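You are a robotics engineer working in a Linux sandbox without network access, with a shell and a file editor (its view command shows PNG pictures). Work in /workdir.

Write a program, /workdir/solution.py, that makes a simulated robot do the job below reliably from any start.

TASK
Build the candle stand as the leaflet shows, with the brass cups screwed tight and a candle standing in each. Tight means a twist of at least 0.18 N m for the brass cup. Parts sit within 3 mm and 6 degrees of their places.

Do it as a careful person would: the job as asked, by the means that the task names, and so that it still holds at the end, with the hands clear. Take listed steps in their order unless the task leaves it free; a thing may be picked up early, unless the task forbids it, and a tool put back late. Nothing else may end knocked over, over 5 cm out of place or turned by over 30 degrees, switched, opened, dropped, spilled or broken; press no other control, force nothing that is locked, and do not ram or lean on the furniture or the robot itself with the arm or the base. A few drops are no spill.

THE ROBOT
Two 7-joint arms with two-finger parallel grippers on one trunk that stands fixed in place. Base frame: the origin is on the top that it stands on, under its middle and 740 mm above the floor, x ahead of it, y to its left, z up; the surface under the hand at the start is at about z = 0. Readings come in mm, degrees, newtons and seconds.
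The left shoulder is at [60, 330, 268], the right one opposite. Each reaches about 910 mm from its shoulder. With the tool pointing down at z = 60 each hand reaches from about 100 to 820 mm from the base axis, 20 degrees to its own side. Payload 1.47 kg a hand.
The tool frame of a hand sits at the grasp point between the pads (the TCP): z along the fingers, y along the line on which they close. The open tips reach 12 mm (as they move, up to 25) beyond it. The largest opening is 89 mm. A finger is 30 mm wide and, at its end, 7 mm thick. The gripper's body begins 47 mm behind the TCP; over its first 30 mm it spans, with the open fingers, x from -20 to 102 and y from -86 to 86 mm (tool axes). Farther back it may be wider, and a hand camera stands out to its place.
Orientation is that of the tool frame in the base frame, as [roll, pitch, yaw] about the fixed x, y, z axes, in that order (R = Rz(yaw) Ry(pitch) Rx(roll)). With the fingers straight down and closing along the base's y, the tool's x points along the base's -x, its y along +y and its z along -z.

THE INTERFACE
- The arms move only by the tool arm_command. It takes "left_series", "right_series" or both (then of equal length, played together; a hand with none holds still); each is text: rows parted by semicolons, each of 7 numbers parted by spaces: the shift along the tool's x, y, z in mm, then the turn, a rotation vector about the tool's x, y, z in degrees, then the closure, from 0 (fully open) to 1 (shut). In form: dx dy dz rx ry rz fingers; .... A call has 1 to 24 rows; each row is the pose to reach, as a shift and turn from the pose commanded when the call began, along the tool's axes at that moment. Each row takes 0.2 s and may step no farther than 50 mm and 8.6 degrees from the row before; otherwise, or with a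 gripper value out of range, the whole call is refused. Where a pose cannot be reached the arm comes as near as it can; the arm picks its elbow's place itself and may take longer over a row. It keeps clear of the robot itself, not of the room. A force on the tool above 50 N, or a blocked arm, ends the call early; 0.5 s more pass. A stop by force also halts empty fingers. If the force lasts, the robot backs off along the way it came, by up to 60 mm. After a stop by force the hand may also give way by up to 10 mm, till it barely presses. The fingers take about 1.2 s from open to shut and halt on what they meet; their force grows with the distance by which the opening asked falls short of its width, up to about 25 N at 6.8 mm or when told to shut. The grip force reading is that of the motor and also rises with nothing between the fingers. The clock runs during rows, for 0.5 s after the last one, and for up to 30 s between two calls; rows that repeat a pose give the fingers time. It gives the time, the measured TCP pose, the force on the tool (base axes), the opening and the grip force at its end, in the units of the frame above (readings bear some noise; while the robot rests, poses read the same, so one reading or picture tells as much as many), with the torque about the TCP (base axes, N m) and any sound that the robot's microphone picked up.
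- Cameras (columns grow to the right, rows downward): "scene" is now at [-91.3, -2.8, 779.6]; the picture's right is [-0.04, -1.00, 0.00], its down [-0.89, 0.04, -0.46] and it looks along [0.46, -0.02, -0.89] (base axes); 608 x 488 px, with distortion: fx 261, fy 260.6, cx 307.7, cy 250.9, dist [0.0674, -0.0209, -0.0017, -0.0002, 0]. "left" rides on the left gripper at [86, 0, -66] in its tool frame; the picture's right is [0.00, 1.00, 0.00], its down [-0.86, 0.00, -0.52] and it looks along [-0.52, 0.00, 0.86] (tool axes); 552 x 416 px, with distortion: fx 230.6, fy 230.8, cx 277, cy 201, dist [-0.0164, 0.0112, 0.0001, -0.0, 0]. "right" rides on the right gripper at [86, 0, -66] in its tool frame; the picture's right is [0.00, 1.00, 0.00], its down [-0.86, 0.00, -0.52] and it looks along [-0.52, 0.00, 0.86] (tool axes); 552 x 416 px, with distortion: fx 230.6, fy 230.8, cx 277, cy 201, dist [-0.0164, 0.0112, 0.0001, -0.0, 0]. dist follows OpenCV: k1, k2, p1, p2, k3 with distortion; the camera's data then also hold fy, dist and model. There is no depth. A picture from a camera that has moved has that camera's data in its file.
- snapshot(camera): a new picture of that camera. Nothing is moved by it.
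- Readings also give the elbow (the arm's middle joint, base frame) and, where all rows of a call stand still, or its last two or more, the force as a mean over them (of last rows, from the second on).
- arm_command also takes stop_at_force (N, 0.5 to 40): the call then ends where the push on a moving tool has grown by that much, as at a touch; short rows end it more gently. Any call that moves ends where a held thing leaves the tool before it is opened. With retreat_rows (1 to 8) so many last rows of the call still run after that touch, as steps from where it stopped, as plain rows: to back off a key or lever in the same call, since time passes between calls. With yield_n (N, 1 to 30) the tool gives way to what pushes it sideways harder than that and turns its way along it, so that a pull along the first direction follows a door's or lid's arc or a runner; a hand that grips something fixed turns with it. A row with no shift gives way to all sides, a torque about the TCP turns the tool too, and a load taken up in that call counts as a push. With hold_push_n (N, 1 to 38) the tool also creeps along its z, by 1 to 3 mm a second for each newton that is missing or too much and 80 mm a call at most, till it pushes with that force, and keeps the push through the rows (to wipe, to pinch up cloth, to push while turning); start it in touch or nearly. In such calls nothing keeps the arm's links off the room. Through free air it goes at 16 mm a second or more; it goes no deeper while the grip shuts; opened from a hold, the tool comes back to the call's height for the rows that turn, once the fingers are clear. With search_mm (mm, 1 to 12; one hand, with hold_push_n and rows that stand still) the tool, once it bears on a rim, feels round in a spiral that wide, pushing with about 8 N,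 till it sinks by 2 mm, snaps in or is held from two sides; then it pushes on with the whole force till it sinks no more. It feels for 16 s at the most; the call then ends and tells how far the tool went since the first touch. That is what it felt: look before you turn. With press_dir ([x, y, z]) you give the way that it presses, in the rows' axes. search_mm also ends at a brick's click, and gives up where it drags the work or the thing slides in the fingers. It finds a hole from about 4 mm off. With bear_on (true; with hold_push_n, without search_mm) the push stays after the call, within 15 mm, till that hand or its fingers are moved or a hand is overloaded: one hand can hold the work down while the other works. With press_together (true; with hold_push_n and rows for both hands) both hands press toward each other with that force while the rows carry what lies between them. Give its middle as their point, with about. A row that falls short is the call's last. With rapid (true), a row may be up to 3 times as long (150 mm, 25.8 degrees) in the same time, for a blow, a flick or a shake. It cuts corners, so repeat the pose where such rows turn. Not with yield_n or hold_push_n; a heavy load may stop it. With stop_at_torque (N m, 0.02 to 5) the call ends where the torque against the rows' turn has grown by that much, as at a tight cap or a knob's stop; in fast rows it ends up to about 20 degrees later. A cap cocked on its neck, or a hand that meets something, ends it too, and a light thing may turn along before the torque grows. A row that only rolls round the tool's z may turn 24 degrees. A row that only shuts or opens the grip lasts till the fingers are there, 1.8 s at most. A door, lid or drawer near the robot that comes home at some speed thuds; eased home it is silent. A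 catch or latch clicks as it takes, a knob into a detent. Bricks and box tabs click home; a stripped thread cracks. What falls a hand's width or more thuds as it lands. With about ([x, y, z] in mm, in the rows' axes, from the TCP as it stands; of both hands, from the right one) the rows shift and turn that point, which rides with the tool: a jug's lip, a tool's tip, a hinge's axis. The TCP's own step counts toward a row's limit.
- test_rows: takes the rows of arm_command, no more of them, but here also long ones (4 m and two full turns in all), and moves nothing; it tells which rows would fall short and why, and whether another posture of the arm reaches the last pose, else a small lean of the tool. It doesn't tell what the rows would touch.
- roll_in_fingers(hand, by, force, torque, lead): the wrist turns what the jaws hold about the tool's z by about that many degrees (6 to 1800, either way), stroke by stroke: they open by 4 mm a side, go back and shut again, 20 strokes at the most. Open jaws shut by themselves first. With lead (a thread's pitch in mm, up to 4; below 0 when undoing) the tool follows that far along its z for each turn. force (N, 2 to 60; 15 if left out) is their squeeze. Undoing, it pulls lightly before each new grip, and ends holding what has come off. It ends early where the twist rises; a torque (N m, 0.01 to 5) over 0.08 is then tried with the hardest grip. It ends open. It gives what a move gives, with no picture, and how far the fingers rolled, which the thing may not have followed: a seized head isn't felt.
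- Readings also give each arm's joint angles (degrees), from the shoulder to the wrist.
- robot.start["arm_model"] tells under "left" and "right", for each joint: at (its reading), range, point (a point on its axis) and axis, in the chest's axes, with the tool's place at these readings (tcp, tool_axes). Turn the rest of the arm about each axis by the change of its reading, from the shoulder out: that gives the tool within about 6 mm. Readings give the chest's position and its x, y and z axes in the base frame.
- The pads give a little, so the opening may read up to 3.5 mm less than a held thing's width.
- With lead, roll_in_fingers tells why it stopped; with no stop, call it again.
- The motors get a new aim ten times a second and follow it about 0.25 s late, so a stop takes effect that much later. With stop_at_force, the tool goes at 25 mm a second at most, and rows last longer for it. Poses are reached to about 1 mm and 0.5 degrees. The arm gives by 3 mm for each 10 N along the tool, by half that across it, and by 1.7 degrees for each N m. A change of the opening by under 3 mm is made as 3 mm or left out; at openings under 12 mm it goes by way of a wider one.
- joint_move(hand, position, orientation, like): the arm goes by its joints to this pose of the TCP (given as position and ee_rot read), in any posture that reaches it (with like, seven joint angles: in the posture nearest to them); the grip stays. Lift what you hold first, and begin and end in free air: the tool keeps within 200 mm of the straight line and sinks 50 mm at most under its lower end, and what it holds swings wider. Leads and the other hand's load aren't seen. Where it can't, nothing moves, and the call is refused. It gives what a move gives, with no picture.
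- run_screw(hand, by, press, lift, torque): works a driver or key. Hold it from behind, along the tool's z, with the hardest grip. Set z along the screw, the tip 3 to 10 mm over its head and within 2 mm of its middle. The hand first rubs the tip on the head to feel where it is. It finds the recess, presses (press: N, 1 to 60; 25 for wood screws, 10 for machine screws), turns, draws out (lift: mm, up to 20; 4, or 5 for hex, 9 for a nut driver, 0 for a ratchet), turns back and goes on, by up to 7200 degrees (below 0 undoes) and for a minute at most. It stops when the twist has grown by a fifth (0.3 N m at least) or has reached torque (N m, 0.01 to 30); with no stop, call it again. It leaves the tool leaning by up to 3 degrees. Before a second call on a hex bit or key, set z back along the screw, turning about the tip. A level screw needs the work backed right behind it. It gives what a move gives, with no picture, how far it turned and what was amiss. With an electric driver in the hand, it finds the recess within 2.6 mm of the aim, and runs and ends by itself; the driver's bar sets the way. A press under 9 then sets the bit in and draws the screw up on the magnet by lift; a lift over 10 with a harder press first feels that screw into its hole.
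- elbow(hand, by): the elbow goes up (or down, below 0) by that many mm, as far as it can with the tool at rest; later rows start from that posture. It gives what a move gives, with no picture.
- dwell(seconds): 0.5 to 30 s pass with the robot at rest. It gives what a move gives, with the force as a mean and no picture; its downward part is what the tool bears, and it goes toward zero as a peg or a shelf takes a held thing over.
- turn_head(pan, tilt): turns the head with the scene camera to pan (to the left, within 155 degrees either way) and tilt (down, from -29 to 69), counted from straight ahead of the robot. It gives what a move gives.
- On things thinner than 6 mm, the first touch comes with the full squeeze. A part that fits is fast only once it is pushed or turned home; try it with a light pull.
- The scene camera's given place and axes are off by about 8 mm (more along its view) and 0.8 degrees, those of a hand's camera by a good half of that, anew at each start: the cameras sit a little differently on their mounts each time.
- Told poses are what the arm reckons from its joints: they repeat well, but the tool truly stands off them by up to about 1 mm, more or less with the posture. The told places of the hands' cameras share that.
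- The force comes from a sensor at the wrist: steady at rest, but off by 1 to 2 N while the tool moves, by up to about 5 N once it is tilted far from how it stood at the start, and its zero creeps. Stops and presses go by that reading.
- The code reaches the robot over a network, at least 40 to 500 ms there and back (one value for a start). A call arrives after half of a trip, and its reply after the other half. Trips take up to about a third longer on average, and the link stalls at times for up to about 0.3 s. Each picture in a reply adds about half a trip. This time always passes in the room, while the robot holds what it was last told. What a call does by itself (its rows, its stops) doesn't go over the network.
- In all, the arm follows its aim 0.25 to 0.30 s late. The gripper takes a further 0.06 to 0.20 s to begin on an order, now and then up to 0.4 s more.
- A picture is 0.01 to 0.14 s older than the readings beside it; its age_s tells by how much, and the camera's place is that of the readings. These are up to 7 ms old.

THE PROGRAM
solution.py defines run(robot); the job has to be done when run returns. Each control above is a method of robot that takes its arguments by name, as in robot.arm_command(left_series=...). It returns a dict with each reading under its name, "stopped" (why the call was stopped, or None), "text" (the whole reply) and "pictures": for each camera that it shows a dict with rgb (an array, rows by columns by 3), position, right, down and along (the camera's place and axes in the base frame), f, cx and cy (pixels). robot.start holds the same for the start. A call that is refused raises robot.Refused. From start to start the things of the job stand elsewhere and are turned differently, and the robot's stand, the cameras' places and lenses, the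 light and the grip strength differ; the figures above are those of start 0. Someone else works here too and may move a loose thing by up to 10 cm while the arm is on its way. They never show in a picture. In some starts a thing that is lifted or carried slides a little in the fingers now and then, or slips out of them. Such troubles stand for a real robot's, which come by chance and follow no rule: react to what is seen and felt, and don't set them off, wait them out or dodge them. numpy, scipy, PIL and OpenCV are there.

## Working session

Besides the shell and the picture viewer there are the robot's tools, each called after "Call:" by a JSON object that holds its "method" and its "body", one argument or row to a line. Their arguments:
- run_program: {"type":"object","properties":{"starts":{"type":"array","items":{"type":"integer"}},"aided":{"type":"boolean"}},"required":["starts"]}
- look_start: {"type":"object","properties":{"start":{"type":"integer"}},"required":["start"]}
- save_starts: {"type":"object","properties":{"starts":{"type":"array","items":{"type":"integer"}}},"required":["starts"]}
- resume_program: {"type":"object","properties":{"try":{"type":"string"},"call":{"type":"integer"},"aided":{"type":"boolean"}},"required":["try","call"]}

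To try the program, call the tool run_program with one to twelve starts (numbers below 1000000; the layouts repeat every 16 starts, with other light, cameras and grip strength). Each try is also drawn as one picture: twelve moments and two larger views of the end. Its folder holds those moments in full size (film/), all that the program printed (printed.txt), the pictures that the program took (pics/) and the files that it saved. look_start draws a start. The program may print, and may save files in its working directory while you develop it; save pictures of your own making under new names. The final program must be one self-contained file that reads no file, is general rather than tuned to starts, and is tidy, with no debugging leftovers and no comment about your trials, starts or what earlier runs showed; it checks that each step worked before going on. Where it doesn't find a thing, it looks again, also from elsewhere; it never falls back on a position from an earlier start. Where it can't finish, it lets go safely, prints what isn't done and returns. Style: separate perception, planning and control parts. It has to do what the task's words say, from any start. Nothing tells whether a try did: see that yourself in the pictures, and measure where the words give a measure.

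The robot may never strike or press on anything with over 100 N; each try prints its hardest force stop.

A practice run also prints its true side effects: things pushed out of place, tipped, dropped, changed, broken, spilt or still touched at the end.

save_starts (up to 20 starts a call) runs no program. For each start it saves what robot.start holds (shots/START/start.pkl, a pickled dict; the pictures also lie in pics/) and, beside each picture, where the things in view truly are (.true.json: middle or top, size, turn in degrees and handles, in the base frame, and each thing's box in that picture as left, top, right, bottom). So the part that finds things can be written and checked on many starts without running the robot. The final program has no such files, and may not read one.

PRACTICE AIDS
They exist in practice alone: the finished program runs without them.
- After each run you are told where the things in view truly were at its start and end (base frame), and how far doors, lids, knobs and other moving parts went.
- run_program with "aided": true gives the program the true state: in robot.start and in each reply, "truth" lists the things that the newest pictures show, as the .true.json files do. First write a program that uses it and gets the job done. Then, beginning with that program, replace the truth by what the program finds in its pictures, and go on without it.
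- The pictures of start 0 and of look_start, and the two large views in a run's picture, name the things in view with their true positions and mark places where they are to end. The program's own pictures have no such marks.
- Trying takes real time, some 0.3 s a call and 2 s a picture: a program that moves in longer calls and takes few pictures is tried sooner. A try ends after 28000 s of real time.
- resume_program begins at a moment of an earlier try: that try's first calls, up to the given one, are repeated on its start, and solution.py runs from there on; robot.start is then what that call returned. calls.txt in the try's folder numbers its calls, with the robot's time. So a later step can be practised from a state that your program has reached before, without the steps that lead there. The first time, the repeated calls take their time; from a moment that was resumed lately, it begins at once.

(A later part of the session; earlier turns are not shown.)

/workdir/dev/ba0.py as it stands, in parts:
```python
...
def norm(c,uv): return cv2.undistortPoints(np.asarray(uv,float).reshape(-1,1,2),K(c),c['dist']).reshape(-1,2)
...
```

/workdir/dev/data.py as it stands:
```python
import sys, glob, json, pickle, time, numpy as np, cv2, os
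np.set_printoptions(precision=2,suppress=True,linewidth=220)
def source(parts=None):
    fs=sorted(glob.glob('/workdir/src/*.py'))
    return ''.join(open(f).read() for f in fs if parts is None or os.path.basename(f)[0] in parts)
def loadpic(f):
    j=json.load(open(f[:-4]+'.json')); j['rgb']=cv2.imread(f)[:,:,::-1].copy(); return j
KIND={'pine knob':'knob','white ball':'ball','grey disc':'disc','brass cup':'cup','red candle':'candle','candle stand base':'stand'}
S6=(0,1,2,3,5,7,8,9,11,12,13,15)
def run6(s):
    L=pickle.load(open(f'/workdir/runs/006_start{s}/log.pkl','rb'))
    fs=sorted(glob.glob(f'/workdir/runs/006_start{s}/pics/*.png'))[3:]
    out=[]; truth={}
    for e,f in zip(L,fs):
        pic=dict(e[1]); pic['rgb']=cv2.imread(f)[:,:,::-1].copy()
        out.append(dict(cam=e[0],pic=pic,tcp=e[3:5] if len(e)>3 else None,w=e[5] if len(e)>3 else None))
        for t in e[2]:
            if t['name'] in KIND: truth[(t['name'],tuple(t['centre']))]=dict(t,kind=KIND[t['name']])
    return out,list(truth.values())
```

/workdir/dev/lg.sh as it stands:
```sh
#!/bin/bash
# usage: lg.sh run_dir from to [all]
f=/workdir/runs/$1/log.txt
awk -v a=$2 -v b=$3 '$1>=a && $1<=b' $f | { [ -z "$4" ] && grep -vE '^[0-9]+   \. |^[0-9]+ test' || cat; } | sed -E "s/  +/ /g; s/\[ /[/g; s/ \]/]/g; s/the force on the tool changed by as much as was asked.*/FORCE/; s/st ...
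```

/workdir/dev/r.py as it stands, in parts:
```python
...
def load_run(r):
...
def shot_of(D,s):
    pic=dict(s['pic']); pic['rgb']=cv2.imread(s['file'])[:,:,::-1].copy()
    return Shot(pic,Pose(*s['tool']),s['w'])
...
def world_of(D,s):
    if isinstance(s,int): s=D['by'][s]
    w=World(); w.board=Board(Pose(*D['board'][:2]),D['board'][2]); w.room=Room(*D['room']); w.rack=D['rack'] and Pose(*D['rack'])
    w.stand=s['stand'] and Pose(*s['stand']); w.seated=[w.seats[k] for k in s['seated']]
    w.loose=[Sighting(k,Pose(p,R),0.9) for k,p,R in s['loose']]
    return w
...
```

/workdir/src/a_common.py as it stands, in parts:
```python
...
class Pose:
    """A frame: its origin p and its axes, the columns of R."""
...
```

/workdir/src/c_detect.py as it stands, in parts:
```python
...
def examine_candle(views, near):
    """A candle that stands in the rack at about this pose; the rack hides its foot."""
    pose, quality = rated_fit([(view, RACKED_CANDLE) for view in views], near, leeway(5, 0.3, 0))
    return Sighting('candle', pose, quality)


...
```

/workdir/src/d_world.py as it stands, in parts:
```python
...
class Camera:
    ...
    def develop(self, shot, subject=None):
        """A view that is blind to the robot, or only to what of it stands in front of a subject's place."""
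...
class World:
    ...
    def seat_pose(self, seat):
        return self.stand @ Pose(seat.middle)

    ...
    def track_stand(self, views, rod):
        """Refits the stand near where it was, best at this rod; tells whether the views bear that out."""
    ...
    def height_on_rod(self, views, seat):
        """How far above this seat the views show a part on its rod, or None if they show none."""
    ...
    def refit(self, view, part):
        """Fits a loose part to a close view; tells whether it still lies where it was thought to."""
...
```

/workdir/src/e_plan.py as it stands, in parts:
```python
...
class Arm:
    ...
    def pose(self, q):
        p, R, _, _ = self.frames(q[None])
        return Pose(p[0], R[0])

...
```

```bash
cd /workdir && cat > dev/c6.py <<'E'
from r import *
import r
r.VERB=False
for run in sorted(glob.glob('/workdir/runs/012_start*')):
    D=load_run(run.split('/')[-1]); out=[]; hs=[]; prev=None
    for s in D['shots']:
        tool=Pose(*s['tool'])
        if len(s['seated'])>=11 and not s['load']:
            w=world_of(D,s); c=[l for l in w.loose if l.kind=='candle' and np.linalg.norm(l.pose.p[:2]-tool.p[:2])<5]
            if c:
                part=c[0]; v=D['cam'][s['side']].develop(shot_of(D,s),part.pose.p); q=examine_candle([v],part.pose).quality; ok=w.refit(v,part)
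                t=[t for t in s['truth'] if 'red' in t[0] and np.linalg.norm(np.array(t[1])-part.pose.p)<20]
                out.append('%d q%.2f %s'%(s['n'],q,t and (part.pose.p-t[0][1]).round(1)))
            elif prev['load']:
                seat=w.next_seat; w.rider=0.0; v=D['cam'][s['side']].develop(shot_of(D,s),w.seat_pose(seat).p); p0=w.stand.p; ok=w.track_stand([v],seat.rod)
                h=w.height_on_rod([v],seat); hs.append('%d %s %s %s'%(s['n'],ok,(w.stand.p-p0).round(1)[:2],h and round(h,1)))
        prev=s
    print(run[-7:],' | '.join(out[:8])); print('    ',' | '.join(hs))
E
(cd dev; python3 c6.py) & (timeout 500 python3 dev/g1.py "[0,1,2,3,4,5]" 2>&1 | tail -13 | cut -c1-330 > /tmp/g1.txt); wait; cat /tmp/g1.txt
```

```text
_start0 81 q0.90 [ 0.5  0.2 -0.4] | 82 q0.91 [ 0.4  0.1 -0.4] | 87 q0.95 [ 0.1  0.3 -0.5] | 88 q0.92 [ 0.5  0.3 -0.5] | 93 q0.95 [ 0.7  0.2 -0.4] | 94 q0.92 [ 0.9 -0.2 -0.4]
     86 True [-0.1  0.2] -2.1 | 92 True [0.1 0. ] -1.7 | 98 True [-0.1 -0. ] -1.8
start13 83 q0.83 [-0.  -1.1 -0.4] | 84 q0.86 [-0.1 -1.4 -0.4] | 102 q0.92 [ 0.7 -0.3 -0.1] | 116 q0.89 [ 1.4 -0.3 -0.4] | 117 q0.88 [ 1.7 -0.2 -0.5] | 122 q0.94 [ 0.7 -0.5 -0.2] | 123 q0.92 [ 0.9 -0.5 -0.3]
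     88 True [ 0.1 -0. ] None | 121 True [-0.2  0. ] -3.8 | 127 True [ 0.5 -0. ] -2.3
start14 83 q0.78 [ 0.4  0.  -0.4] | 97 q0.90 [ 0.3  0.2 -0.4] | 111 q0.86 [ 0.8  0.  -0.4] | 125 q0.91 [ 0.3  0.2 -0.4] | 126 q0.89 [ 0.4 -0.  -0.4] | 131 q0.94 [ 0.6  0.6 -0.5] | 132 q0.89 [ 0.9  0.3 -0.5] | 137 q0.81 [ 0.5  0.3 -0.3]
     130 True [-0.3 -0. ] -1.3 | 136 True [ 0.9 -0.4] -2.6 | 156 True [0.3 0.5] -2.0
start15 81 q0.93 [ 1.2  1.3 -0.4] | 82 q0.91 [ 1.1  0.9 -0.5] | 87 q0.96 [ 1.1  1.4 -0.4] | 88 q0.91 [ 1.4  1.4 -0.5] | 93 q0.94 [ 1.5  1.  -0.4] | 94 q0.88 [ 1.6  0.4 -0.5]
     86 True [-0.   0.7] -1.7 | 92 True [ 0.1 -0.3] -2.7 | 98 True [-0.3  0.4] -2.4
_start3 98 q0.80 [ 0.7  0.5 -0.4] | 99 q0.82 [ 1.1  0.7 -0.4] | 104 q0.91 [ 1.1  0.9 -0.4] | 105 q0.93 [ 1.1  1.  -0.5] | 110 q0.94 [ 1.4 -0.  -0.5] | 111 q0.89 [ 1.5  0.2 -0.6]
     103 True [-0.1  0.2] -2.0 | 109 True [ 0.3 -0.1] -2.9 | 115 True [-0.1 -0.7] -3.1
_start9 105 q0.90 [ 0.  -0.1 -0.3] | 106 q0.93 [ 0.8 -0.  -0.4] | 111 q0.81 [ 0.9 -1.  -0.5] | 112 q0.87 [ 0.7 -1.5 -0.5] | 117 q0.96 [ 0.2 -0.5 -0.4] | 118 q0.93 [ 0.6 -0.6 -0.4]
     110 True [-0.1 -0.2] -1.9 | 116 True [-0.2 -0.3] -2.2 | 122 True [-0.3 -0.1] -3.7
[([471.0, 330.0, 321.0], 180), ([470.0, 71.0, 320.0], 180), ([330.0, 110.0, 290.0], 168), ([400.0, 230.0, 300.0], 180), ([400.0, 230.0, 260.0], 180), ([400.0, 230.0, 260.0], 180), ([430.0, 200.0, 200.0], 160), ([430.0, 200.0, 230.0], 155)]
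0 [True, True] ['0.5/0.08', '0.4/0.05'] [-0.6  0.7 -0.5] [ 784. -592.  580. -184.  240.]  17s
1 [True, True] ['0.1/0.01', '0.9/0.11'] [ 1.1 -0.2 -0.3] [ 732. -640.  528. -232.  188.]  17s
2 [True, True] ['0.3/0.03', '0.5/0.08'] [ 0.8  1.  -0.5] [ 788. -688.  580. -280.  140.]  16s
3 [True, True] ['0.7/0.08', '0.4/0.05'] [ 0.  -0.1 -0.5] [ 784. -640.  580. -232.  192.]  16s
5 [True, True] ['1.9/0.24', '0.6/0.09'] [ 0.6  0.7 -0.5] [ 784. -640.  580. -232.  192.] knob T39/45 e1.2 q0.79 15s
7 [True, True] ['0.5/0.06', '0.4/0.08'] [ 1.1  0.1 -0.5] [ 736. -536.  520. -116.  308.]  16s
8 [True, True] ['0.7/0.13', '0.5/0.07'] [-0.1 -1.3 -0.5] [ 732. -688.  532. -284.  140.] disc T0/0 e1.6 q0.69 | candle T0/0 e0.3 q0.67 10s
9 [True, True] ['0.3/0.05', '0.5/0.10'] [ 0.2 -0.6 -0.5] [ 732. -640.  532. -236.  188.]  10s
11 [True, True] ['1.0/0.14', '0.3/0.04'] [ 0.6 -0.1 -0.5] [ 788. -644.  580. -232.  188.] cup T0/0 e2.2 q0.84 | ball T100/54 e1.1 q0.89 11s
12 [True, True] ['0.5/0.04', '0.3/0.04'] [ 0.1  0.1 -0.5] [ 784. -588.  580. -184.  240.]  10s
13 [True, True] ['0.5/0.07', '0.4/0.07'] [ 0.3 -0.3 -0.5] [ 784. -640.  580. -232.  192.] disc T0/0 e3.1 q0.81 10s
15 [True, True] ['0.7/0.05', '0.5/0.05'] [ 1.   0.4 -0.5] [ 784. -640.  580. -232.  192.]  10s
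```

Call:
{"method": "run_program", "body": {
  "starts": [17,18,20,21,22,23,24,26,27,28,29,41],
  "aided": true
}}

```text
start 17: the program ran to its end; ended at 832 s after 459 calls; force stops 0; side effects: none; picture: runs/013_start17/film.png
truly, at the start (base frame, mm): candle stand base middle [139.0, 16.0, 81.0], turned -107.0 degrees; pine knob middle [336.0, -111.0, 26.0], turned 5.0 degrees; white ball middle [431.0, -128.0, 27.0], turned 12.0 degrees; pine knob middle [352.0, 239.0, 26.0], turned 131.0 degrees; grey disc middle [243.0, -316.0, 19.0], turned 46.0 degrees; white ball middle [393.0, -270.0, 27.0], turned 170.0 degrees; pine knob middle [-22.0, 102.0, 17.0], turned 74.0 degrees; white ball middle [269.0, -93.0, 27.0], turned 18.0 degrees; red candle middle [457.0, -254.0, 68.0], turned -90.0 degrees; red candle middle [457.0, -314.0, 68.0], turned -90.0 degrees; red candle middle [457.0, -374.0, 68.0], turned -90.0 degrees; brass cup middle [374.0, 80.0, 27.0], turned -151.0 degrees; brass cup middle [419.0, 192.0, 27.0], turned 81.0 degrees; brass cup middle [433.0, -26.0, 27.0], turned 158.0 degrees; candle stand leaflet middle [632.0, -24.0, 133.0], turned -90.0 degrees; candle stand work board middle [337.0, -24.0, 15.0], turned -90.0 degrees
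truly, at the end (base frame, mm): candle stand base middle [182.0, 14.0, 83.0], turned -95.0 degrees; pine knob middle [174.0, -85.0, 54.0], turned -3.0 degrees; white ball middle [190.0, 114.0, 89.0], turned 52.0 degrees; pine knob middle [190.0, 114.0, 54.0], turned 146.0 degrees; grey disc middle [182.0, 15.0, 81.0], turned 113.0 degrees; white ball middle [183.0, 15.0, 109.0], turned 71.0 degrees; grey disc middle [183.0, 15.0, 137.0], turned -29.0 degrees; pine knob middle [182.0, 14.0, 54.0], turned -92.0 degrees; white ball middle [173.0, -86.0, 89.0], turned 2.0 degrees; red candle middle [174.0, -85.0, 178.0], turned -75.0 degrees; red candle middle [182.0, 14.0, 218.0], turned -20.0 degrees; red candle middle [190.0, 114.0, 178.0], turned 25.0 degrees; brass cup middle [190.0, 114.0, 125.0], turned -143.0 degrees; brass cup middle [182.0, 14.0, 165.0], turned 40.0 degrees; brass cup middle [174.0, -85.0, 125.0], turned 125.0 degrees
t 832 wall 1582 cpu 48

start 18: the program ran to its end; ended at 346 s after 199 calls; force stops 0; side effects: none; picture: runs/013_start18/film.png
truly, at the start (base frame, mm): candle stand base middle [302.0, -74.0, 83.0], turned -90.0 degrees; pine knob middle [396.0, 72.0, 26.0], turned 129.0 degrees; white ball middle [543.0, -94.0, 27.0], turned -160.0 degrees; pine knob middle [376.0, 189.0, 26.0], turned -16.0 degrees; grey disc middle [200.0, -61.0, 15.0], turned -112.0 degrees; white ball middle [352.0, -410.0, 27.0], turned 30.0 degrees; grey disc middle [304.0, 304.0, 19.0], turned -115.0 degrees; pine knob middle [248.0, 158.0, 26.0], turned -179.0 degrees; white ball middle [95.0, -244.0, 18.0], turned -172.0 degrees; red candle middle [507.0, -304.0, 68.0], turned -90.0 degrees; red candle middle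 [507.0, -364.0, 68.0], turned -90.0 degrees; red candle middle [507.0, -424.0, 68.0], turned -90.0 degrees; brass cup middle [504.0, -256.0, 27.0], turned 73.0 degrees; brass cup middle [510.0, 63.0, 27.0], turned 64.0 degrees; brass cup middle [434.0, -59.0, 27.0], turned 28.0 degrees; candle stand work board middle [387.0, -74.0, 15.0], turned -90.0 degrees
truly, at the end (base frame, mm): candle stand base middle [302.0, -74.0, 83.0], turned -90.0 degrees; pine knob middle [302.0, 27.0, 54.0], turned 112.0 degrees; white ball middle [303.0, 27.0, 89.0], turned 81.0 degrees; pine knob middle [302.0, -174.0, 54.0], turned -51.0 degrees; grey disc middle [200.0, -61.0, 15.0], turned -112.0 degrees; white ball middle [303.0, -174.0, 89.0], turned 71.0 degrees; grey disc middle [302.0, -75.0, 81.0], turned -140.0 degrees; pine knob middle [302.0, -75.0, 54.0], turned 153.0 degrees; white ball middle [96.0, -244.0, 18.0], turned -171.0 degrees; red candle middle [507.0, -304.0, 68.0], turned -90.0 degrees; red candle middle [507.0, -364.0, 68.0], turned -90.0 degrees; red candle middle [507.0, -424.0, 68.0], turned -90.0 degrees; brass cup middle [504.0, -256.0, 27.0], turned 73.0 degrees; brass cup middle [510.0, 63.0, 27.0], turned 64.0 degrees; brass cup middle [434.0, -59.0, 27.0], turned 28.0 degrees
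Giving up: the right hand did not get through (None).
Not done: the ball on the middle rod.
Not done: the disc on the middle rod.
Not done: the cup on the outer rod.
Not done: the cup on the outer rod.
Not done: the cup on the middle rod.
Not done: the candle on the outer rod.
Not done: the candle on the outer rod.
Not done: the candle on the middle rod.
t 346 wall 439 cpu 31|117 the knob is not where it was|328 the right hand did not get through (None)|329 the right hand did not get through (None)|330 the right hand did not get through (None)|332 the right hand did not get through (None)|333 the right hand did not get through (None)|334 the right hand did not get through (None)|335 the right hand did not get through (None)

start 20: the program ran to its end; ended at 759 s after 475 calls; force stops 0; side effects: none; picture: runs/013_start20/film.png
truly, at the start (base frame, mm): candle stand base middle [302.0, -124.0, 83.0], turned -90.0 degrees; pine knob middle [473.0, 27.0, 26.0], turned -50.0 degrees; white ball middle [433.0, -261.0, 27.0], turned -116.0 degrees; pine knob middle [483.0, 142.0, 26.0], turned 79.0 degrees; grey disc middle [120.0, -132.0, 10.0], turned 68.0 degrees; white ball middle [440.0, -396.0, 27.0], turned 11.0 degrees; grey disc middle [241.0, 252.0, 19.0], turned -176.0 degrees; pine knob middle [196.0, -92.0, 20.0], turned -117.0 degrees; white ball middle [305.0, -519.0, 27.0], turned -44.0 degrees; red candle middle [507.0, -354.0, 68.0], turned -90.0 degrees; red candle middle [507.0, -414.0, 68.0], turned -90.0 degrees; red candle middle [507.0, -474.0, 68.0], turned -90.0 degrees; brass cup middle [499.0, -108.0, 27.0], turned -100.0 degrees; brass cup middle [439.0, -45.0, 27.0], turned 81.0 degrees; brass cup middle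 [549.0, -246.0, 27.0], turned -98.0 degrees; candle stand work board middle [387.0, -124.0, 15.0], turned -90.0 degrees
truly, at the end (base frame, mm): candle stand base middle [304.0, -124.0, 83.0], turned -90.0 degrees; pine knob middle [304.0, -25.0, 54.0], turned -57.0 degrees; white ball middle [303.0, -225.0, 89.0], turned -103.0 degrees; pine knob middle [302.0, -224.0, 54.0], turned 47.0 degrees; grey disc middle [304.0, -124.0, 81.0], turned 46.0 degrees; white ball middle [304.0, -125.0, 109.0], turned -152.0 degrees; grey disc middle [304.0, -125.0, 137.0], turned 152.0 degrees; pine knob middle [303.0, -125.0, 54.0], turned -29.0 degrees; white ball middle [303.0, -25.0, 89.0], turned 27.0 degrees; red candle middle [303.0, -224.0, 178.0], turned -31.0 degrees; red candle middle [304.0, -124.0, 218.0], turned -30.0 degrees; red candle middle [304.0, -24.0, 178.0], turned -1.0 degrees; brass cup middle [304.0, -24.0, 125.0], turned -117.0 degrees; brass cup middle [303.0, -224.0, 125.0], turned 50.0 degrees; brass cup middle [304.0, -124.0, 165.0], turned 129.0 degrees
t 759 wall 1372 cpu 56|209 the ball is not where it was|215 the ball is not where it was|552 the cup has turned in the fingers

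start 21: the program ran to its end; ended at 395 s after 228 calls; force stops 0; side effects: none; picture: runs/013_start21/film.png
truly, at the start (base frame, mm): candle stand base middle [238.0, -5.0, 83.0], turned 112.0 degrees; pine knob middle [463.0, 176.0, 26.0], turned 7.0 degrees; white ball middle [458.0, -23.0, 27.0], turned 157.0 degrees; pine knob middle [419.0, 277.0, 26.0], turned -102.0 degrees; grey disc middle [249.0, -292.0, 19.0], turned 61.0 degrees; white ball middle [552.0, -458.0, 27.0], turned 72.0 degrees; grey disc middle [144.0, 210.0, 10.0], turned -8.0 degrees; pine knob middle [199.0, 319.0, 21.0], turned 65.0 degrees; white ball middle [263.0, -417.0, 27.0], turned 162.0 degrees; red candle middle [507.0, -254.0, 68.0], turned -90.0 degrees; red candle middle [507.0, -314.0, 68.0], turned -90.0 degrees; red candle middle [507.0, -374.0, 68.0], turned -90.0 degrees; brass cup middle [526.0, -170.0, 27.0], turned -134.0 degrees; brass cup middle [482.0, 50.0, 27.0], turned -139.0 degrees; brass cup middle [530.0, -18.0, 27.0], turned -159.0 degrees; candle stand work board middle [387.0, -24.0, 15.0], turned -90.0 degrees
truly, at the end (base frame, mm): candle stand base middle [238.0, -5.0, 83.0], turned 94.0 degrees; pine knob middle [231.0, 95.0, 54.0], turned 0.0 degrees; white ball middle [458.0, -23.0, 27.0], turned 157.0 degrees; pine knob middle [246.0, -105.0, 54.0], turned -155.0 degrees; grey disc middle [249.0, -292.0, 19.0], turned 61.0 degrees; white ball middle [552.0, -458.0, 27.0], turned 72.0 degrees; grey disc middle [144.0, 210.0, 10.0], turned -8.0 degrees; pine knob middle [360.0, -4.0, 24.0], turned 103.0 degrees; white ball middle [263.0, -417.0, 27.0], turned 162.0 degrees; red candle middle [507.0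, -254.0, 68.0], turned -90.0 degrees; red candle middle [507.0, -314.0, 68.0], turned -90.0 degrees; red candle middle [507.0, -374.0, 68.0], turned -90.0 degrees; brass cup middle [526.0, -170.0, 27.0], turned -134.0 degrees; brass cup middle [482.0, 50.0, 27.0], turned -139.0 degrees; brass cup middle [530.0, -18.0, 27.0], turned -159.0 degrees
Giving up: the knob is not where it was.
Not done: the knob on the middle rod.
Not done: the ball on the outer rod.
Not done: the ball on the outer rod.
Not done: the disc on the middle rod.
Not done: the ball on the middle rod.
Not done: the disc on the middle rod.
Not done: the cup on the outer rod.
Not done: the cup on the outer rod.
Not done: the cup on the middle rod.
Not done: the candle on the outer rod.
Not done: the candle on the outer rod.
Not done: the candle on the middle rod.
t 395 wall 515 cpu 77|83 the knob is not where it was|158 the knob is not where it was|197 the knob is not where it was|224 the knob has turned in the fingers|251 something is in the way of the knob|280 the knob has turned in the fingers|308 the knob is not where it was|366 the knob has turned in the fingers

start 22: the program ran to its end; ended at 760 s after 444 calls; force stops 0; side effects: none; picture: runs/013_start22/film.png
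truly, at the start (base frame, mm): candle stand base middle [194.0, 23.0, 81.0], turned 66.0 degrees; pine knob middle [472.0, 65.0, 26.0], turned 88.0 degrees; white ball middle [536.0, -90.0, 27.0], turned 100.0 degrees; pine knob middle [420.0, 270.0, 26.0], turned 24.0 degrees; grey disc middle [273.0, -359.0, 19.0], turned 105.0 degrees; white ball middle [476.0, -448.0, 27.0], turned -41.0 degrees; grey disc middle [300.0, 330.0, 19.0], turned 35.0 degrees; pine knob middle [223.0, 268.0, 26.0], turned 28.0 degrees; white ball middle [142.0, -198.0, 18.0], turned -170.0 degrees; red candle middle [514.0, -249.0, 68.0], turned -90.0 degrees; red candle middle [514.0, -309.0, 68.0], turned -90.0 degrees; red candle middle [515.0, -369.0, 68.0], turned -90.0 degrees; brass cup middle [416.0, 140.0, 27.0], turned -118.0 degrees; brass cup middle [393.0, -219.0, 27.0], turned 133.0 degrees; brass cup middle [525.0, -152.0, 27.0], turned 162.0 degrees; candle stand work board middle [392.0, -20.0, 15.0], turned -90.0 degrees
truly, at the end (base frame, mm): candle stand base middle [227.0, 26.0, 83.0], turned 91.0 degrees; pine knob middle [229.0, -73.0, 54.0], turned 38.0 degrees; white ball middle [226.0, 126.0, 89.0], turned -168.0 degrees; pine knob middle [227.0, 126.0, 54.0], turned -15.0 degrees; grey disc middle [227.0, 26.0, 137.0], turned 168.0 degrees; white ball middle [229.0, -73.0, 89.0], turned 4.0 degrees; grey disc middle [228.0, 27.0, 81.0], turned -23.0 degrees; pine knob middle [228.0, 26.0, 54.0], turned -35.0 degrees; white ball middle [227.0, 27.0, 109.0], turned 162.0 degrees; red candle middle [228.0, -74.0, 178.0], turned -74.0 degrees; red candle middle [227.0, 26.0, 218.0], turned -29.0 degrees; red candle middle [227.0, 126.0, 178.0], turned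 31.0 degrees; brass cup middle [226.0, 126.0, 125.0], turned -119.0 degrees; brass cup middle [229.0, -74.0, 125.0], turned 161.0 degrees; brass cup middle [227.0, 26.0, 165.0], turned 69.0 degrees
t 760 wall 1414 cpu 49

start 23: the program ran to its end; ended at 593 s after 335 calls; force stops 0; side effects: none; picture: runs/013_start23/film.png
truly, at the start (base frame, mm): candle stand base middle [252.0, 76.0, 83.0], turned -90.0 degrees; pine knob middle [425.0, 155.0, 26.0], turned 6.0 degrees; white ball middle [447.0, -93.0, 27.0], turned 28.0 degrees; pine knob middle [374.0, 396.0, 26.0], turned 167.0 degrees; grey disc middle [103.0, 22.0, 10.0], turned 58.0 degrees; white ball middle [402.0, -207.0, 27.0], turned -21.0 degrees; grey disc middle [250.0, 337.0, 19.0], turned 149.0 degrees; pine knob middle [113.0, 180.0, 17.0], turned 66.0 degrees; white ball middle [62.0, -146.0, 18.0], turned 110.0 degrees; red candle middle [457.0, -154.0, 68.0], turned -90.0 degrees; red candle middle [457.0, -214.0, 68.0], turned -90.0 degrees; red candle middle [457.0, -274.0, 68.0], turned -90.0 degrees; brass cup middle [371.0, 251.0, 27.0], turned -158.0 degrees; brass cup middle [365.0, -36.0, 27.0], turned 163.0 degrees; brass cup middle [447.0, 94.0, 27.0], turned 42.0 degrees; candle stand leaflet middle [624.0, 95.0, 133.0], turned -90.0 degrees
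truly, at the end (base frame, mm): candle stand base middle [252.0, 76.0, 83.0], turned -90.0 degrees; pine knob middle [252.0, -24.0, 54.0], turned -10.0 degrees; white ball middle [447.0, -93.0, 27.0], turned 28.0 degrees; pine knob middle [252.0, 177.0, 54.0], turned 101.0 degrees; grey disc middle [103.0, 22.0, 10.0], turned 58.0 degrees; white ball middle [402.0, -207.0, 27.0], turned -21.0 degrees; grey disc middle [250.0, 337.0, 19.0], turned 149.0 degrees; pine knob middle [113.0, 180.0, 17.0], turned 66.0 degrees; white ball middle [62.0, -146.0, 18.0], turned 110.0 degrees; red candle middle [457.0, -154.0, 68.0], turned -90.0 degrees; red candle middle [457.0, -214.0, 68.0], turned -90.0 degrees; red candle middle [457.0, -274.0, 68.0], turned -90.0 degrees; brass cup middle [371.0, 251.0, 27.0], turned -158.0 degrees; brass cup middle [365.0, -36.0, 27.0], turned 163.0 degrees; brass cup middle [447.0, 94.0, 27.0], turned 42.0 degrees
Giving up: the knob is not where it was.
Not done: the knob on the middle rod.
Not done: the ball on the outer rod.
Not done: the ball on the outer rod.
Not done: the disc on the middle rod.
Not done: the ball on the middle rod.
Not done: the disc on the middle rod.
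Not done: the cup on the outer rod.
Not done: the cup on the outer rod.
Not done: the cup on the middle rod.
Not done: the candle on the outer rod.
Not done: the candle on the outer rod.
Not done: the candle on the middle rod.
t 592 wall 803 cpu 90|136 the knob is not where it was|200 the knob is not where it was|265 the knob is not where it was|329 the knob is not where it was|392 the knob is not where it was|458 the knob is not where it was|522 the knob is not where it was|587 the knob is not where it was

start 24: the program ran to its end; ended at 836 s after 452 calls; force stops 0; side effects: none; picture: runs/013_start24/film.png
truly, at the start (base frame, mm): candle stand base middle [252.0, -74.0, 83.0], turned -90.0 degrees; pine knob middle [475.0, 91.0, 26.0], turned -99.0 degrees; white ball middle [422.0, -62.0, 27.0], turned -89.0 degrees; pine knob middle [328.0, 189.0, 26.0], turned -45.0 degrees; grey disc middle [150.0, -47.0, 15.0], turned -176.0 degrees; white ball middle [480.0, -495.0, 27.0], turned 154.0 degrees; grey disc middle [173.0, 268.0, 19.0], turned 144.0 degrees; pine knob middle [183.0, 124.0, 26.0], turned -34.0 degrees; white ball middle [199.0, -418.0, 27.0], turned 76.0 degrees; red candle middle [457.0, -304.0, 68.0], turned -90.0 degrees; red candle middle [457.0, -364.0, 68.0], turned -90.0 degrees; red candle middle [457.0, -424.0, 68.0], turned -90.0 degrees; brass cup middle [500.0, -205.0, 27.0], turned 9.0 degrees; brass cup middle [381.0, 49.0, 27.0], turned -92.0 degrees; brass cup middle [414.0, -137.0, 27.0], turned -37.0 degrees; candle stand work board middle [337.0, -74.0, 15.0], turned -90.0 degrees
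truly, at the end (base frame, mm): candle stand base middle [252.0, -74.0, 83.0], turned -90.0 degrees; pine knob middle [251.0, -74.0, 54.0], turned -29.0 degrees; white ball middle [252.0, -175.0, 89.0], turned -118.0 degrees; pine knob middle [252.0, -175.0, 54.0], turned -87.0 degrees; grey disc middle [252.0, -74.0, 81.0], turned -111.0 degrees; white ball middle [251.0, 26.0, 89.0], turned -44.0 degrees; grey disc middle [252.0, -74.0, 137.0], turned 118.0 degrees; pine knob middle [252.0, 26.0, 54.0], turned -48.0 degrees; white ball middle [252.0, -74.0, 109.0], turned 152.0 degrees; red candle middle [252.0, -174.0, 178.0], turned -90.0 degrees; red candle middle [252.0, -74.0, 218.0], turned -30.0 degrees; red candle middle [252.0, 25.0, 178.0], turned 15.0 degrees; brass cup middle [252.0, -74.0, 165.0], turned -117.0 degrees; brass cup middle [252.0, -174.0, 125.0], turned -63.0 degrees; brass cup middle [252.0, 26.0, 125.0], turned -134.0 degrees
t 836 wall 1536 cpu 53

start 26: the program ran to its end; ended at 696 s after 459 calls; force stops 0; side effects: none; picture: runs/013_start26/film.png
truly, at the start (base frame, mm): candle stand base middle [194.0, 25.0, 82.0], turned 138.0 degrees; pine knob middle [429.0, 17.0, 26.0], turned 177.0 degrees; white ball middle [404.0, -93.0, 27.0], turned 139.0 degrees; pine knob middle [497.0, 221.0, 26.0], turned -103.0 degrees; grey disc middle [300.0, -378.0, 19.0], turned 95.0 degrees; white ball middle [427.0, -322.0, 27.0], turned 72.0 degrees; grey disc middle [93.0, 211.0, 10.0], turned 89.0 degrees; pine knob middle [264.0, 347.0, 26.0], turned 108.0 degrees; white ball middle [152.0, -178.0, 18.0], turned -14.0 degrees; red candle middle [507.0, -254.0, 68.0], turned -90.0 degrees; red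 candle middle [507.0, -314.0, 68.0], turned -90.0 degrees; red candle middle [507.0, -374.0, 68.0], turned -90.0 degrees; brass cup middle [489.0, 17.0, 27.0], turned 107.0 degrees; brass cup middle [509.0, 149.0, 27.0], turned 61.0 degrees; brass cup middle [519.0, -97.0, 27.0], turned -156.0 degrees; candle stand work board middle [387.0, -24.0, 15.0], turned -90.0 degrees
truly, at the end (base frame, mm): candle stand base middle [225.0, 24.0, 83.0], turned 88.0 degrees; pine knob middle [221.0, -76.0, 54.0], turned 151.0 degrees; white ball middle [221.0, -75.0, 89.0], turned 118.0 degrees; pine knob middle [229.0, 123.0, 54.0], turned -107.0 degrees; grey disc middle [226.0, 24.0, 81.0], turned 159.0 degrees; white ball middle [230.0, 123.0, 89.0], turned -154.0 degrees; grey disc middle [225.0, 24.0, 137.0], turned 101.0 degrees; pine knob middle [225.0, 24.0, 54.0], turned 40.0 degrees; white ball middle [225.0, 24.0, 109.0], turned -49.0 degrees; red candle middle [221.0, -76.0, 178.0], turned -77.0 degrees; red candle middle [225.0, 24.0, 218.0], turned -32.0 degrees; red candle middle [230.0, 124.0, 178.0], turned 28.0 degrees; brass cup middle [221.0, -76.0, 125.0], turned 59.0 degrees; brass cup middle [225.0, 24.0, 165.0], turned 27.0 degrees; brass cup middle [230.0, 124.0, 125.0], turned -159.0 degrees
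t 696 wall 1411 cpu 50

start 27: the program ran to its end; ended at 722 s after 471 calls; force stops 0; side effects: none; picture: runs/013_start27/film.png
truly, at the start (base frame, mm): candle stand base middle [324.0, -166.0, 83.0], turned 79.0 degrees; pine knob middle [457.0, 35.0, 26.0], turned 116.0 degrees; white ball middle [475.0, -90.0, 27.0], turned -83.0 degrees; pine knob middle [429.0, 201.0, 26.0], turned 131.0 degrees; grey disc middle [131.0, -137.0, 10.0], turned 9.0 degrees; white ball middle [419.0, -371.0, 27.0], turned -19.0 degrees; grey disc middle [161.0, 28.0, 10.0], turned 50.0 degrees; pine knob middle [82.0, 119.0, 17.0], turned -28.0 degrees; white ball middle [176.0, -340.0, 19.0], turned 138.0 degrees; red candle middle [507.0, -254.0, 68.0], turned -90.0 degrees; red candle middle [507.0, -314.0, 68.0], turned -90.0 degrees; red candle middle [507.0, -374.0, 68.0], turned -90.0 degrees; brass cup middle [406.0, 108.0, 27.0], turned 12.0 degrees; brass cup middle [546.0, 55.0, 27.0], turned -69.0 degrees; brass cup middle [526.0, -167.0, 27.0], turned -173.0 degrees; candle stand work board middle [387.0, -24.0, 15.0], turned -90.0 degrees
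truly, at the end (base frame, mm): candle stand base middle [324.0, -168.0, 83.0], turned 79.0 degrees; pine knob middle [344.0, -70.0, 54.0], turned 87.0 degrees; white ball middle [305.0, -266.0, 89.0], turned -107.0 degrees; pine knob middle [305.0, -266.0, 54.0], turned 70.0 degrees; grey disc middle [324.0, -168.0, 137.0], turned -34.0 degrees; white ball middle [344.0, -70.0, 89.0], turned 76.0 degrees; grey disc middle [325.0, -167.0, 81.0], turned 8.0 degrees; pine knob middle [324.0, -168.0, 54.0], turned -7.0 degrees; white ball middle [324.0, -168.0, 109.0], turned 160.0 degrees; red candle middle [305.0, -266.0, 178.0], turned -116.0 degrees; red candle middle [324.0, -168.0, 218.0], turned -56.0 degrees; red candle middle [344.0, -70.0, 178.0], turned 3.0 degrees; brass cup middle [305.0, -266.0, 125.0], turned -43.0 degrees; brass cup middle [344.0, -69.0, 125.0], turned 37.0 degrees; brass cup middle [324.0, -168.0, 165.0], turned 66.0 degrees
t 722 wall 1316 cpu 55|132 the right hand cannot get at the knob that way|275 the right hand cannot get at the ball that way|284 the left hand cannot get at the ball that way|291 the left hand cannot get at the ball that way

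start 28: the program ran to its end; ended at 972 s after 562 calls; force stops 0; side effects: none; picture: runs/013_start28/film.png
truly, at the start (base frame, mm): candle stand base middle [268.0, 49.0, 83.0], turned 70.0 degrees; pine knob middle [406.0, 212.0, 26.0], turned -54.0 degrees; white ball middle [502.0, -104.0, 27.0], turned 44.0 degrees; pine knob middle [422.0, 327.0, 26.0], turned 106.0 degrees; grey disc middle [264.0, -306.0, 19.0], turned -170.0 degrees; white ball middle [406.0, -222.0, 27.0], turned 70.0 degrees; pine knob middle [151.0, 250.0, 17.0], turned 120.0 degrees; white ball middle [88.0, -51.0, 18.0], turned -67.0 degrees; red candle middle [512.0, -196.0, 68.0], turned -90.0 degrees; red candle middle [512.0, -256.0, 68.0], turned -90.0 degrees; red candle middle [512.0, -316.0, 68.0], turned -90.0 degrees; brass cup middle [421.0, -65.0, 27.0], turned -89.0 degrees; brass cup middle [473.0, 164.0, 27.0], turned -19.0 degrees; brass cup middle [491.0, 7.0, 27.0], turned 40.0 degrees; candle stand work board middle [391.0, 33.0, 15.0], turned -90.0 degrees; candle stand leaflet middle [682.0, 26.0, 133.0], turned -90.0 degrees
truly, at the end (base frame, mm): candle stand base middle [270.0, 47.0, 83.0], turned 70.0 degrees; pine knob middle [304.0, 141.0, 54.0], turned -69.0 degrees; white ball middle [270.0, 47.0, 109.0], turned 151.0 degrees; pine knob middle [235.0, -46.0, 54.0], turned 44.0 degrees; grey disc middle [270.0, 47.0, 81.0], turned -122.0 degrees; white ball middle [235.0, -47.0, 89.0], turned 75.0 degrees; grey disc middle [270.0, 47.0, 137.0], turned -93.0 degrees; pine knob middle [269.0, 47.0, 54.0], turned 128.0 degrees; white ball middle [304.0, 141.0, 89.0], turned -35.0 degrees; red candle middle [270.0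, 47.0, 218.0], turned -94.0 degrees; red candle middle [304.0, 141.0, 178.0], turned -34.0 degrees; red candle middle [235.0, -46.0, 178.0], turned 9.0 degrees; brass cup middle [270.0, 47.0, 165.0], turned -86.0 degrees; brass cup middle [235.0, -46.0, 125.0], turned -84.0 degrees; brass cup middle [304.0, 141.0, 125.0], turned 33.0 degrees
t 972 wall 1982 cpu 66|191 the ball is not where it was|327 the ball does not lie as it seemed to|793 the candle on the outer rod did not go on|797 the candle is not where it was|902 the candle on the outer rod does not go in

start 29: the program ran to its end; ended at 1233 s after 623 calls; force stops 0; side effects: none; picture: runs/013_start29/film.png
truly, at the start (base frame, mm): candle stand base middle [238.0, -37.0, 83.0], turned 66.0 degrees; pine knob middle [497.0, 8.0, 26.0], turned 0.0 degrees; white ball middle [381.0, -44.0, 27.0], turned -83.0 degrees; pine knob middle [340.0, 355.0, 26.0], turned 129.0 degrees; grey disc middle [223.0, -398.0, 19.0], turned -30.0 degrees; white ball middle [359.0, -337.0, 27.0], turned 8.0 degrees; grey disc middle [55.0, 85.0, 10.0], turned -100.0 degrees; pine knob middle [255.0, 256.0, 26.0], turned 168.0 degrees; white ball middle [297.0, -422.0, 27.0], turned 77.0 degrees; red candle middle [509.0, -254.0, 68.0], turned -90.0 degrees; red candle middle [510.0, -314.0, 68.0], turned -90.0 degrees; red candle middle [510.0, -374.0, 68.0], turned -90.0 degrees; brass cup middle [450.0, -131.0, 27.0], turned -40.0 degrees; brass cup middle [541.0, -107.0, 27.0], turned -156.0 degrees; brass cup middle [535.0, 72.0, 27.0], turned 136.0 degrees; candle stand work board middle [389.0, -24.0, 15.0], turned -90.0 degrees
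truly, at the end (base frame, mm): candle stand base middle [238.0, -36.0, 83.0], turned 89.0 degrees; pine knob middle [235.0, -136.0, 54.0], turned -12.0 degrees; white ball middle [235.0, -136.0, 89.0], turned -112.0 degrees; pine knob middle [240.0, 65.0, 54.0], turned 68.0 degrees; grey disc middle [238.0, -36.0, 81.0], turned 44.0 degrees; white ball middle [240.0, 64.0, 89.0], turned 64.0 degrees; grey disc middle [271.0, 17.0, 47.0], turned 29.0 degrees; pine knob middle [239.0, -36.0, 54.0], turned 109.0 degrees; white ball middle [238.0, -36.0, 109.0], turned 152.0 degrees; red candle middle [509.0, -254.0, 68.0], turned -90.0 degrees; red candle middle [510.0, -314.0, 68.0], turned -90.0 degrees; red candle middle [510.0, -374.0, 68.0], turned -90.0 degrees; brass cup middle [450.0, -131.0, 27.0], turned -40.0 degrees; brass cup middle [541.0, -107.0, 27.0], turned -156.0 degrees; brass cup middle [535.0, 72.0, 27.0], turned 136.0 degrees
Giving up: no disc was found that a hand can take.
Not done: the disc on the middle rod.
Not done: the cup on the outer rod.
Not done: the cup on the outer rod.
Not done: the cup on the middle rod.
Not done: the candle on the outer rod.
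Not done: the candle on the outer rod.
Not done: the candle on the middle rod.
t 1233 wall 1574 cpu 157|317 the disc on the middle rod is not in its place|504 no disc was found that a hand can take|607 no disc was found that a hand can take|712 no disc was found that a hand can take|816 no disc was found that a hand can take|922 no disc was found that a hand can take|1028 no disc was found that a hand can take|1130 no disc was found that a hand can take

start 41: the program ran to its end; ended at 869 s after 498 calls; force stops 0; side effects: none; picture: runs/013_start41/film.png
truly, at the start (base frame, mm): candle stand base middle [167.0, -23.0, 83.0], turned 110.0 degrees; pine knob middle [324.0, -20.0, 26.0], turned -158.0 degrees; white ball middle [337.0, -229.0, 27.0], turned 60.0 degrees; pine knob middle [306.0, 312.0, 26.0], turned -172.0 degrees; grey disc middle [232.0, -450.0, 19.0], turned 84.0 degrees; white ball middle [600.0, -303.0, 19.0], turned -90.0 degrees; grey disc middle [195.0, 291.0, 19.0], turned -36.0 degrees; pine knob middle [43.0, 233.0, 17.0], turned -5.0 degrees; red candle middle [454.0, -275.0, 68.0], turned -90.0 degrees; red candle middle [454.0, -335.0, 68.0], turned -90.0 degrees; red candle middle [454.0, -395.0, 68.0], turned -90.0 degrees; brass cup middle [484.0, -53.0, 27.0], turned -10.0 degrees; brass cup middle [440.0, 40.0, 27.0], turned -173.0 degrees; brass cup middle [442.0, -173.0, 27.0], turned -113.0 degrees; candle stand leaflet middle [632.0, -24.0, 133.0], turned -90.0 degrees; candle stand work board middle [335.0, -44.0, 15.0], turned -90.0 degrees
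truly, at the end (base frame, mm): candle stand base middle [173.0, -24.0, 83.0], turned 90.0 degrees; pine knob middle [174.0, -124.0, 54.0], turned -175.0 degrees; white ball middle [173.0, -125.0, 89.0], turned 34.0 degrees; pine knob middle [173.0, 75.0, 54.0], turned 121.0 degrees; grey disc middle [173.0, -24.0, 81.0], turned -179.0 degrees; white ball middle [173.0, -24.0, 109.0], turned -15.0 degrees; grey disc middle [173.0, -25.0, 137.0], turned -97.0 degrees; pine knob middle [173.0, -25.0, 54.0], turned 27.0 degrees; white ball middle [173.0, 75.0, 89.0], turned 44.0 degrees; red candle middle [174.0, -124.0, 178.0], turned -75.0 degrees; red candle middle [173.0, -25.0, 218.0], turned -23.0 degrees; red candle middle [173.0, 75.0, 178.0], turned 21.0 degrees; brass cup middle [173.0, -24.0, 165.0], turned -104.0 degrees; brass cup middle [174.0, -124.0, 125.0], turned 126.0 degrees; brass cup middle [173.0, 76.0, 125.0], turned -84.0 degrees
t 868 wall 1642 cpu 56|167 the knob is not where it was
```

```bash
cd /workdir; cat > dev/lv.sh <<'E'
#!/bin/bash
# compact log view
W=${W:-220} /workdir/dev/lg.sh "$@" | sed -E 's/base\[[^]]*\] y[-0-9]* T0//' | grep -vE "^[0-9]+ pic [0-9]+ [lr] *$|track|rod-check|stroke"
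E
chmod +x dev/lv.sh; dev/lv.sh 013_start18 305 332 all; echo; dev/lv.sh 013_start23 120 205
```

```text
306 . 160 arm_c r [302.7, -73.4, 161.0] w 47.6 F [0.7, 0.4, 0.3] q [47 -16 0 145 0 53 2] {hold_push_n: 3, yield_n: 2}
309 . 161 arm_c r [303.1, -73.8, 117.8] w 47.6 F [0.4, -0.3, -0.5] q [47 -11 0 148 0 44 2] {force: 4, yield_n: 2}
309 lower: rest -0.4 of 64.0 False
310 . 162 arm_c r [303.0, -73.8, 117.8] w 61.5 F [0.4, -0.4, -0.2] q [47 -11 0 148 0 44 2] 
312 . 163 arm_c r [303.1, -74.3, 211.9] w 61.5 F [0.2, -0.2, -0.3] q [46 -21 0 140 0 62 1] 
312 pic 52 r  disc[302, -75, 81] y-140 T0 knob[302, -75, 54] y153 T0
312 best q 0.73 0.9509920291885399
312 SEATED disc on the middle rod 1.0
312 FETCH ball [96. -244.2 18.] tilt 0 right cost 9.2 lean 38 pitch 38 [0. 0. 16.7] True
316 . 165 joint r [100.5, -236.1, 229.9] w 61.5 F [0.5, -0.1, -1.3] q [61 -42 2 153 2 107 1] 
316 test every row is in reach
318 . 166 arm_c r [100.8, -235.8, 230.0] w 58.5 F [0.7, -0.1, -1.3] q [60 -42 2 152 2 107 1] 
318 pic 53 r  ball[95, -244, 18] y-172 T0
318 refit ball [95.8 -244.7 18.] [-0.2 -0.6 0.] tilt 0/1 e 0.93 q 0.83
321 . 168 arm_c r [100.7, -236.2, 86.6] w 58.5 F [0.5, -0.4, -0.6] q [60 -25 4 168 3 74 0] 
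321 pic 54 r  ball[95, -244, 18] y-172 T0
321 refit ball [95.9 -244.1 17.9] [0.1 0.6 -0.1] tilt 0/2 e 0.63 q 0.57
325 . 170 arm_c r [101.4, -235.4, 31.0] w 58.5 F [0.6, -0.3, -1.1] q [59 -10 4 170 3 58 0] {force: 6}
327 . 171 arm_c r [101.3, -235.4, 31.1] w 39.6 F [0.6, -0.3, -0.8] q [59 -10 4 170 3 58 0] 
328 . 172 arm_c r [101.2, -235.5, 43.0] w 39.6 F [0.4, -0.4, -1.2] q [59 -14 4 169 3 62 0] right hand out of reach, approached as far as the arm can: row 2 (row 2: the arm would meet the robots body; short by 15.0 mm and
328 SETBACK the right hand did not get through (None)
329 . 173 arm_c r [101.2, -235.5, 42.9] w 39.6 F [0.5, -0.1, -1.4] q [59 -14 4 170 3 62 0] right hand out of reach, approached as far as the arm can: row 1 (row 1: the arm would meet the robots body; short by 26.0 mm and
329 SETBACK the right hand did not get through (None)
330 . 174 arm_c r [101.2, -235.5, 42.9] w 39.6 F [0.7, -0.4, -1.5] q [59 -14 4 170 3 62 0] right hand out of reach, approached as far as the arm can: row 1 (row 1: the arm would meet the robots body; short by 26.0 mm and
330 SETBACK the right hand did not get through (None)
332 . 175 arm_c r [101.2, -235.5, 42.9] w 39.6 F [0.4, -0.4, -1.2] q [59 -14 4 170 3 62 0] right hand out of reach, approached as far as the arm can: row 1 (row 1: the arm would meet the robots body; short by 26.0 mm and
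332 SETBACK the right hand did not get through (None)

121 engage 10.8
121 pic 25 l  knob[252, 176, 123] y107 T1
121 held knob [-0.2 0.1 9.6] [0.4 0.1 0.] pitch 1.0/2.1 q 0.87 at [252.7 175.3 122.2] w 35.8 35.8
121 off [-1.1 -1.1]
125 lower: rest -0.3 of 64.0 False
128 pic 26 l  knob[252, 177, 54] y101 T0
128 best q 0.78 0.2647963137846588
128 SEATED knob on the outer rod 0.3
129 FETCH knob [112.8 180. 17.] tilt 0 left cost 10.7 lean 23 pitch 23 [6.7 0. 12.3] True
133 pic 27 l  knob[113, 180, 17] y66 T0
133 refit knob [112.7 180.8 17.] [-0.1 0.8 -0.] tilt 0/0 e 0.76 q 0.68
136 pic 28 l  knob[113, 180, 17] y66 T0
136 refit knob [113. 180. 17.] [0.3 -0.7 0.] tilt 0/0 e 0.63 q 0.33
136 SETBACK the knob is not where it was
138 pic 29 l  knob[113, 180, 17] y66 T0
138 best q 0.50 None
145 pic 30 r  ball[447, -93, 27] y28 T0
154 pic 33 r  ball[402, -207, 27] y-21 T0
156 pic 34 r  ball[402, -207, 27] y-21 T0
162 pic 35 r  ball[402, -207, 27] y-21 T0
166 pic 36 l  cup[447, 94, 27] y42 T0
169 pic 37 l  board[337, 76, 15] y-90 T0
176 pic 39 l  cup[371, 251, 27] y-158 T0
178 pic 40 l  cup[371, 251, 27] y-158 T0
183 pic 41 l  cup[371, 251, 27] y-158 T0
186 find_stand [0.83, 0.83] [252.4 76.2 36.7] 0.1
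186 best q 0.50 None
186 WORLD stand [252.4 76.2 37.] tilt 0.0 missing [] knob[113 180 17] T0 q0.77 ball[447 -92 27] T0 q1.00 ball[402 -206 27] T0 q0.99 ball[62 -146 18] T0 q0.88 disc[102 22 10] T0 q0.90 disc[250 337 19] T0 q0.82 cup[371 251
186 FETCH knob [112.9 180. 16.9] tilt 0 left cost 11.1 lean 23 pitch 23 [6.7 0. 12.3] True
198 pic 42 l  knob[113, 180, 17] y66 T0
198 refit knob [112.6 180.5 16.9] [-0.3 0.4 -0.] tilt 0/0 e 0.70 q 0.65
200 pic 43 l  knob[113, 180, 17] y66 T0
200 refit knob [112.8 180.5 16.9] [0.2 0.1 0.] tilt 0/0 e 0.59 q 0.32
200 SETBACK the knob is not where it was
203 pic 44 l  knob[113, 180, 17] y66 T0
203 best q 0.50 None
```

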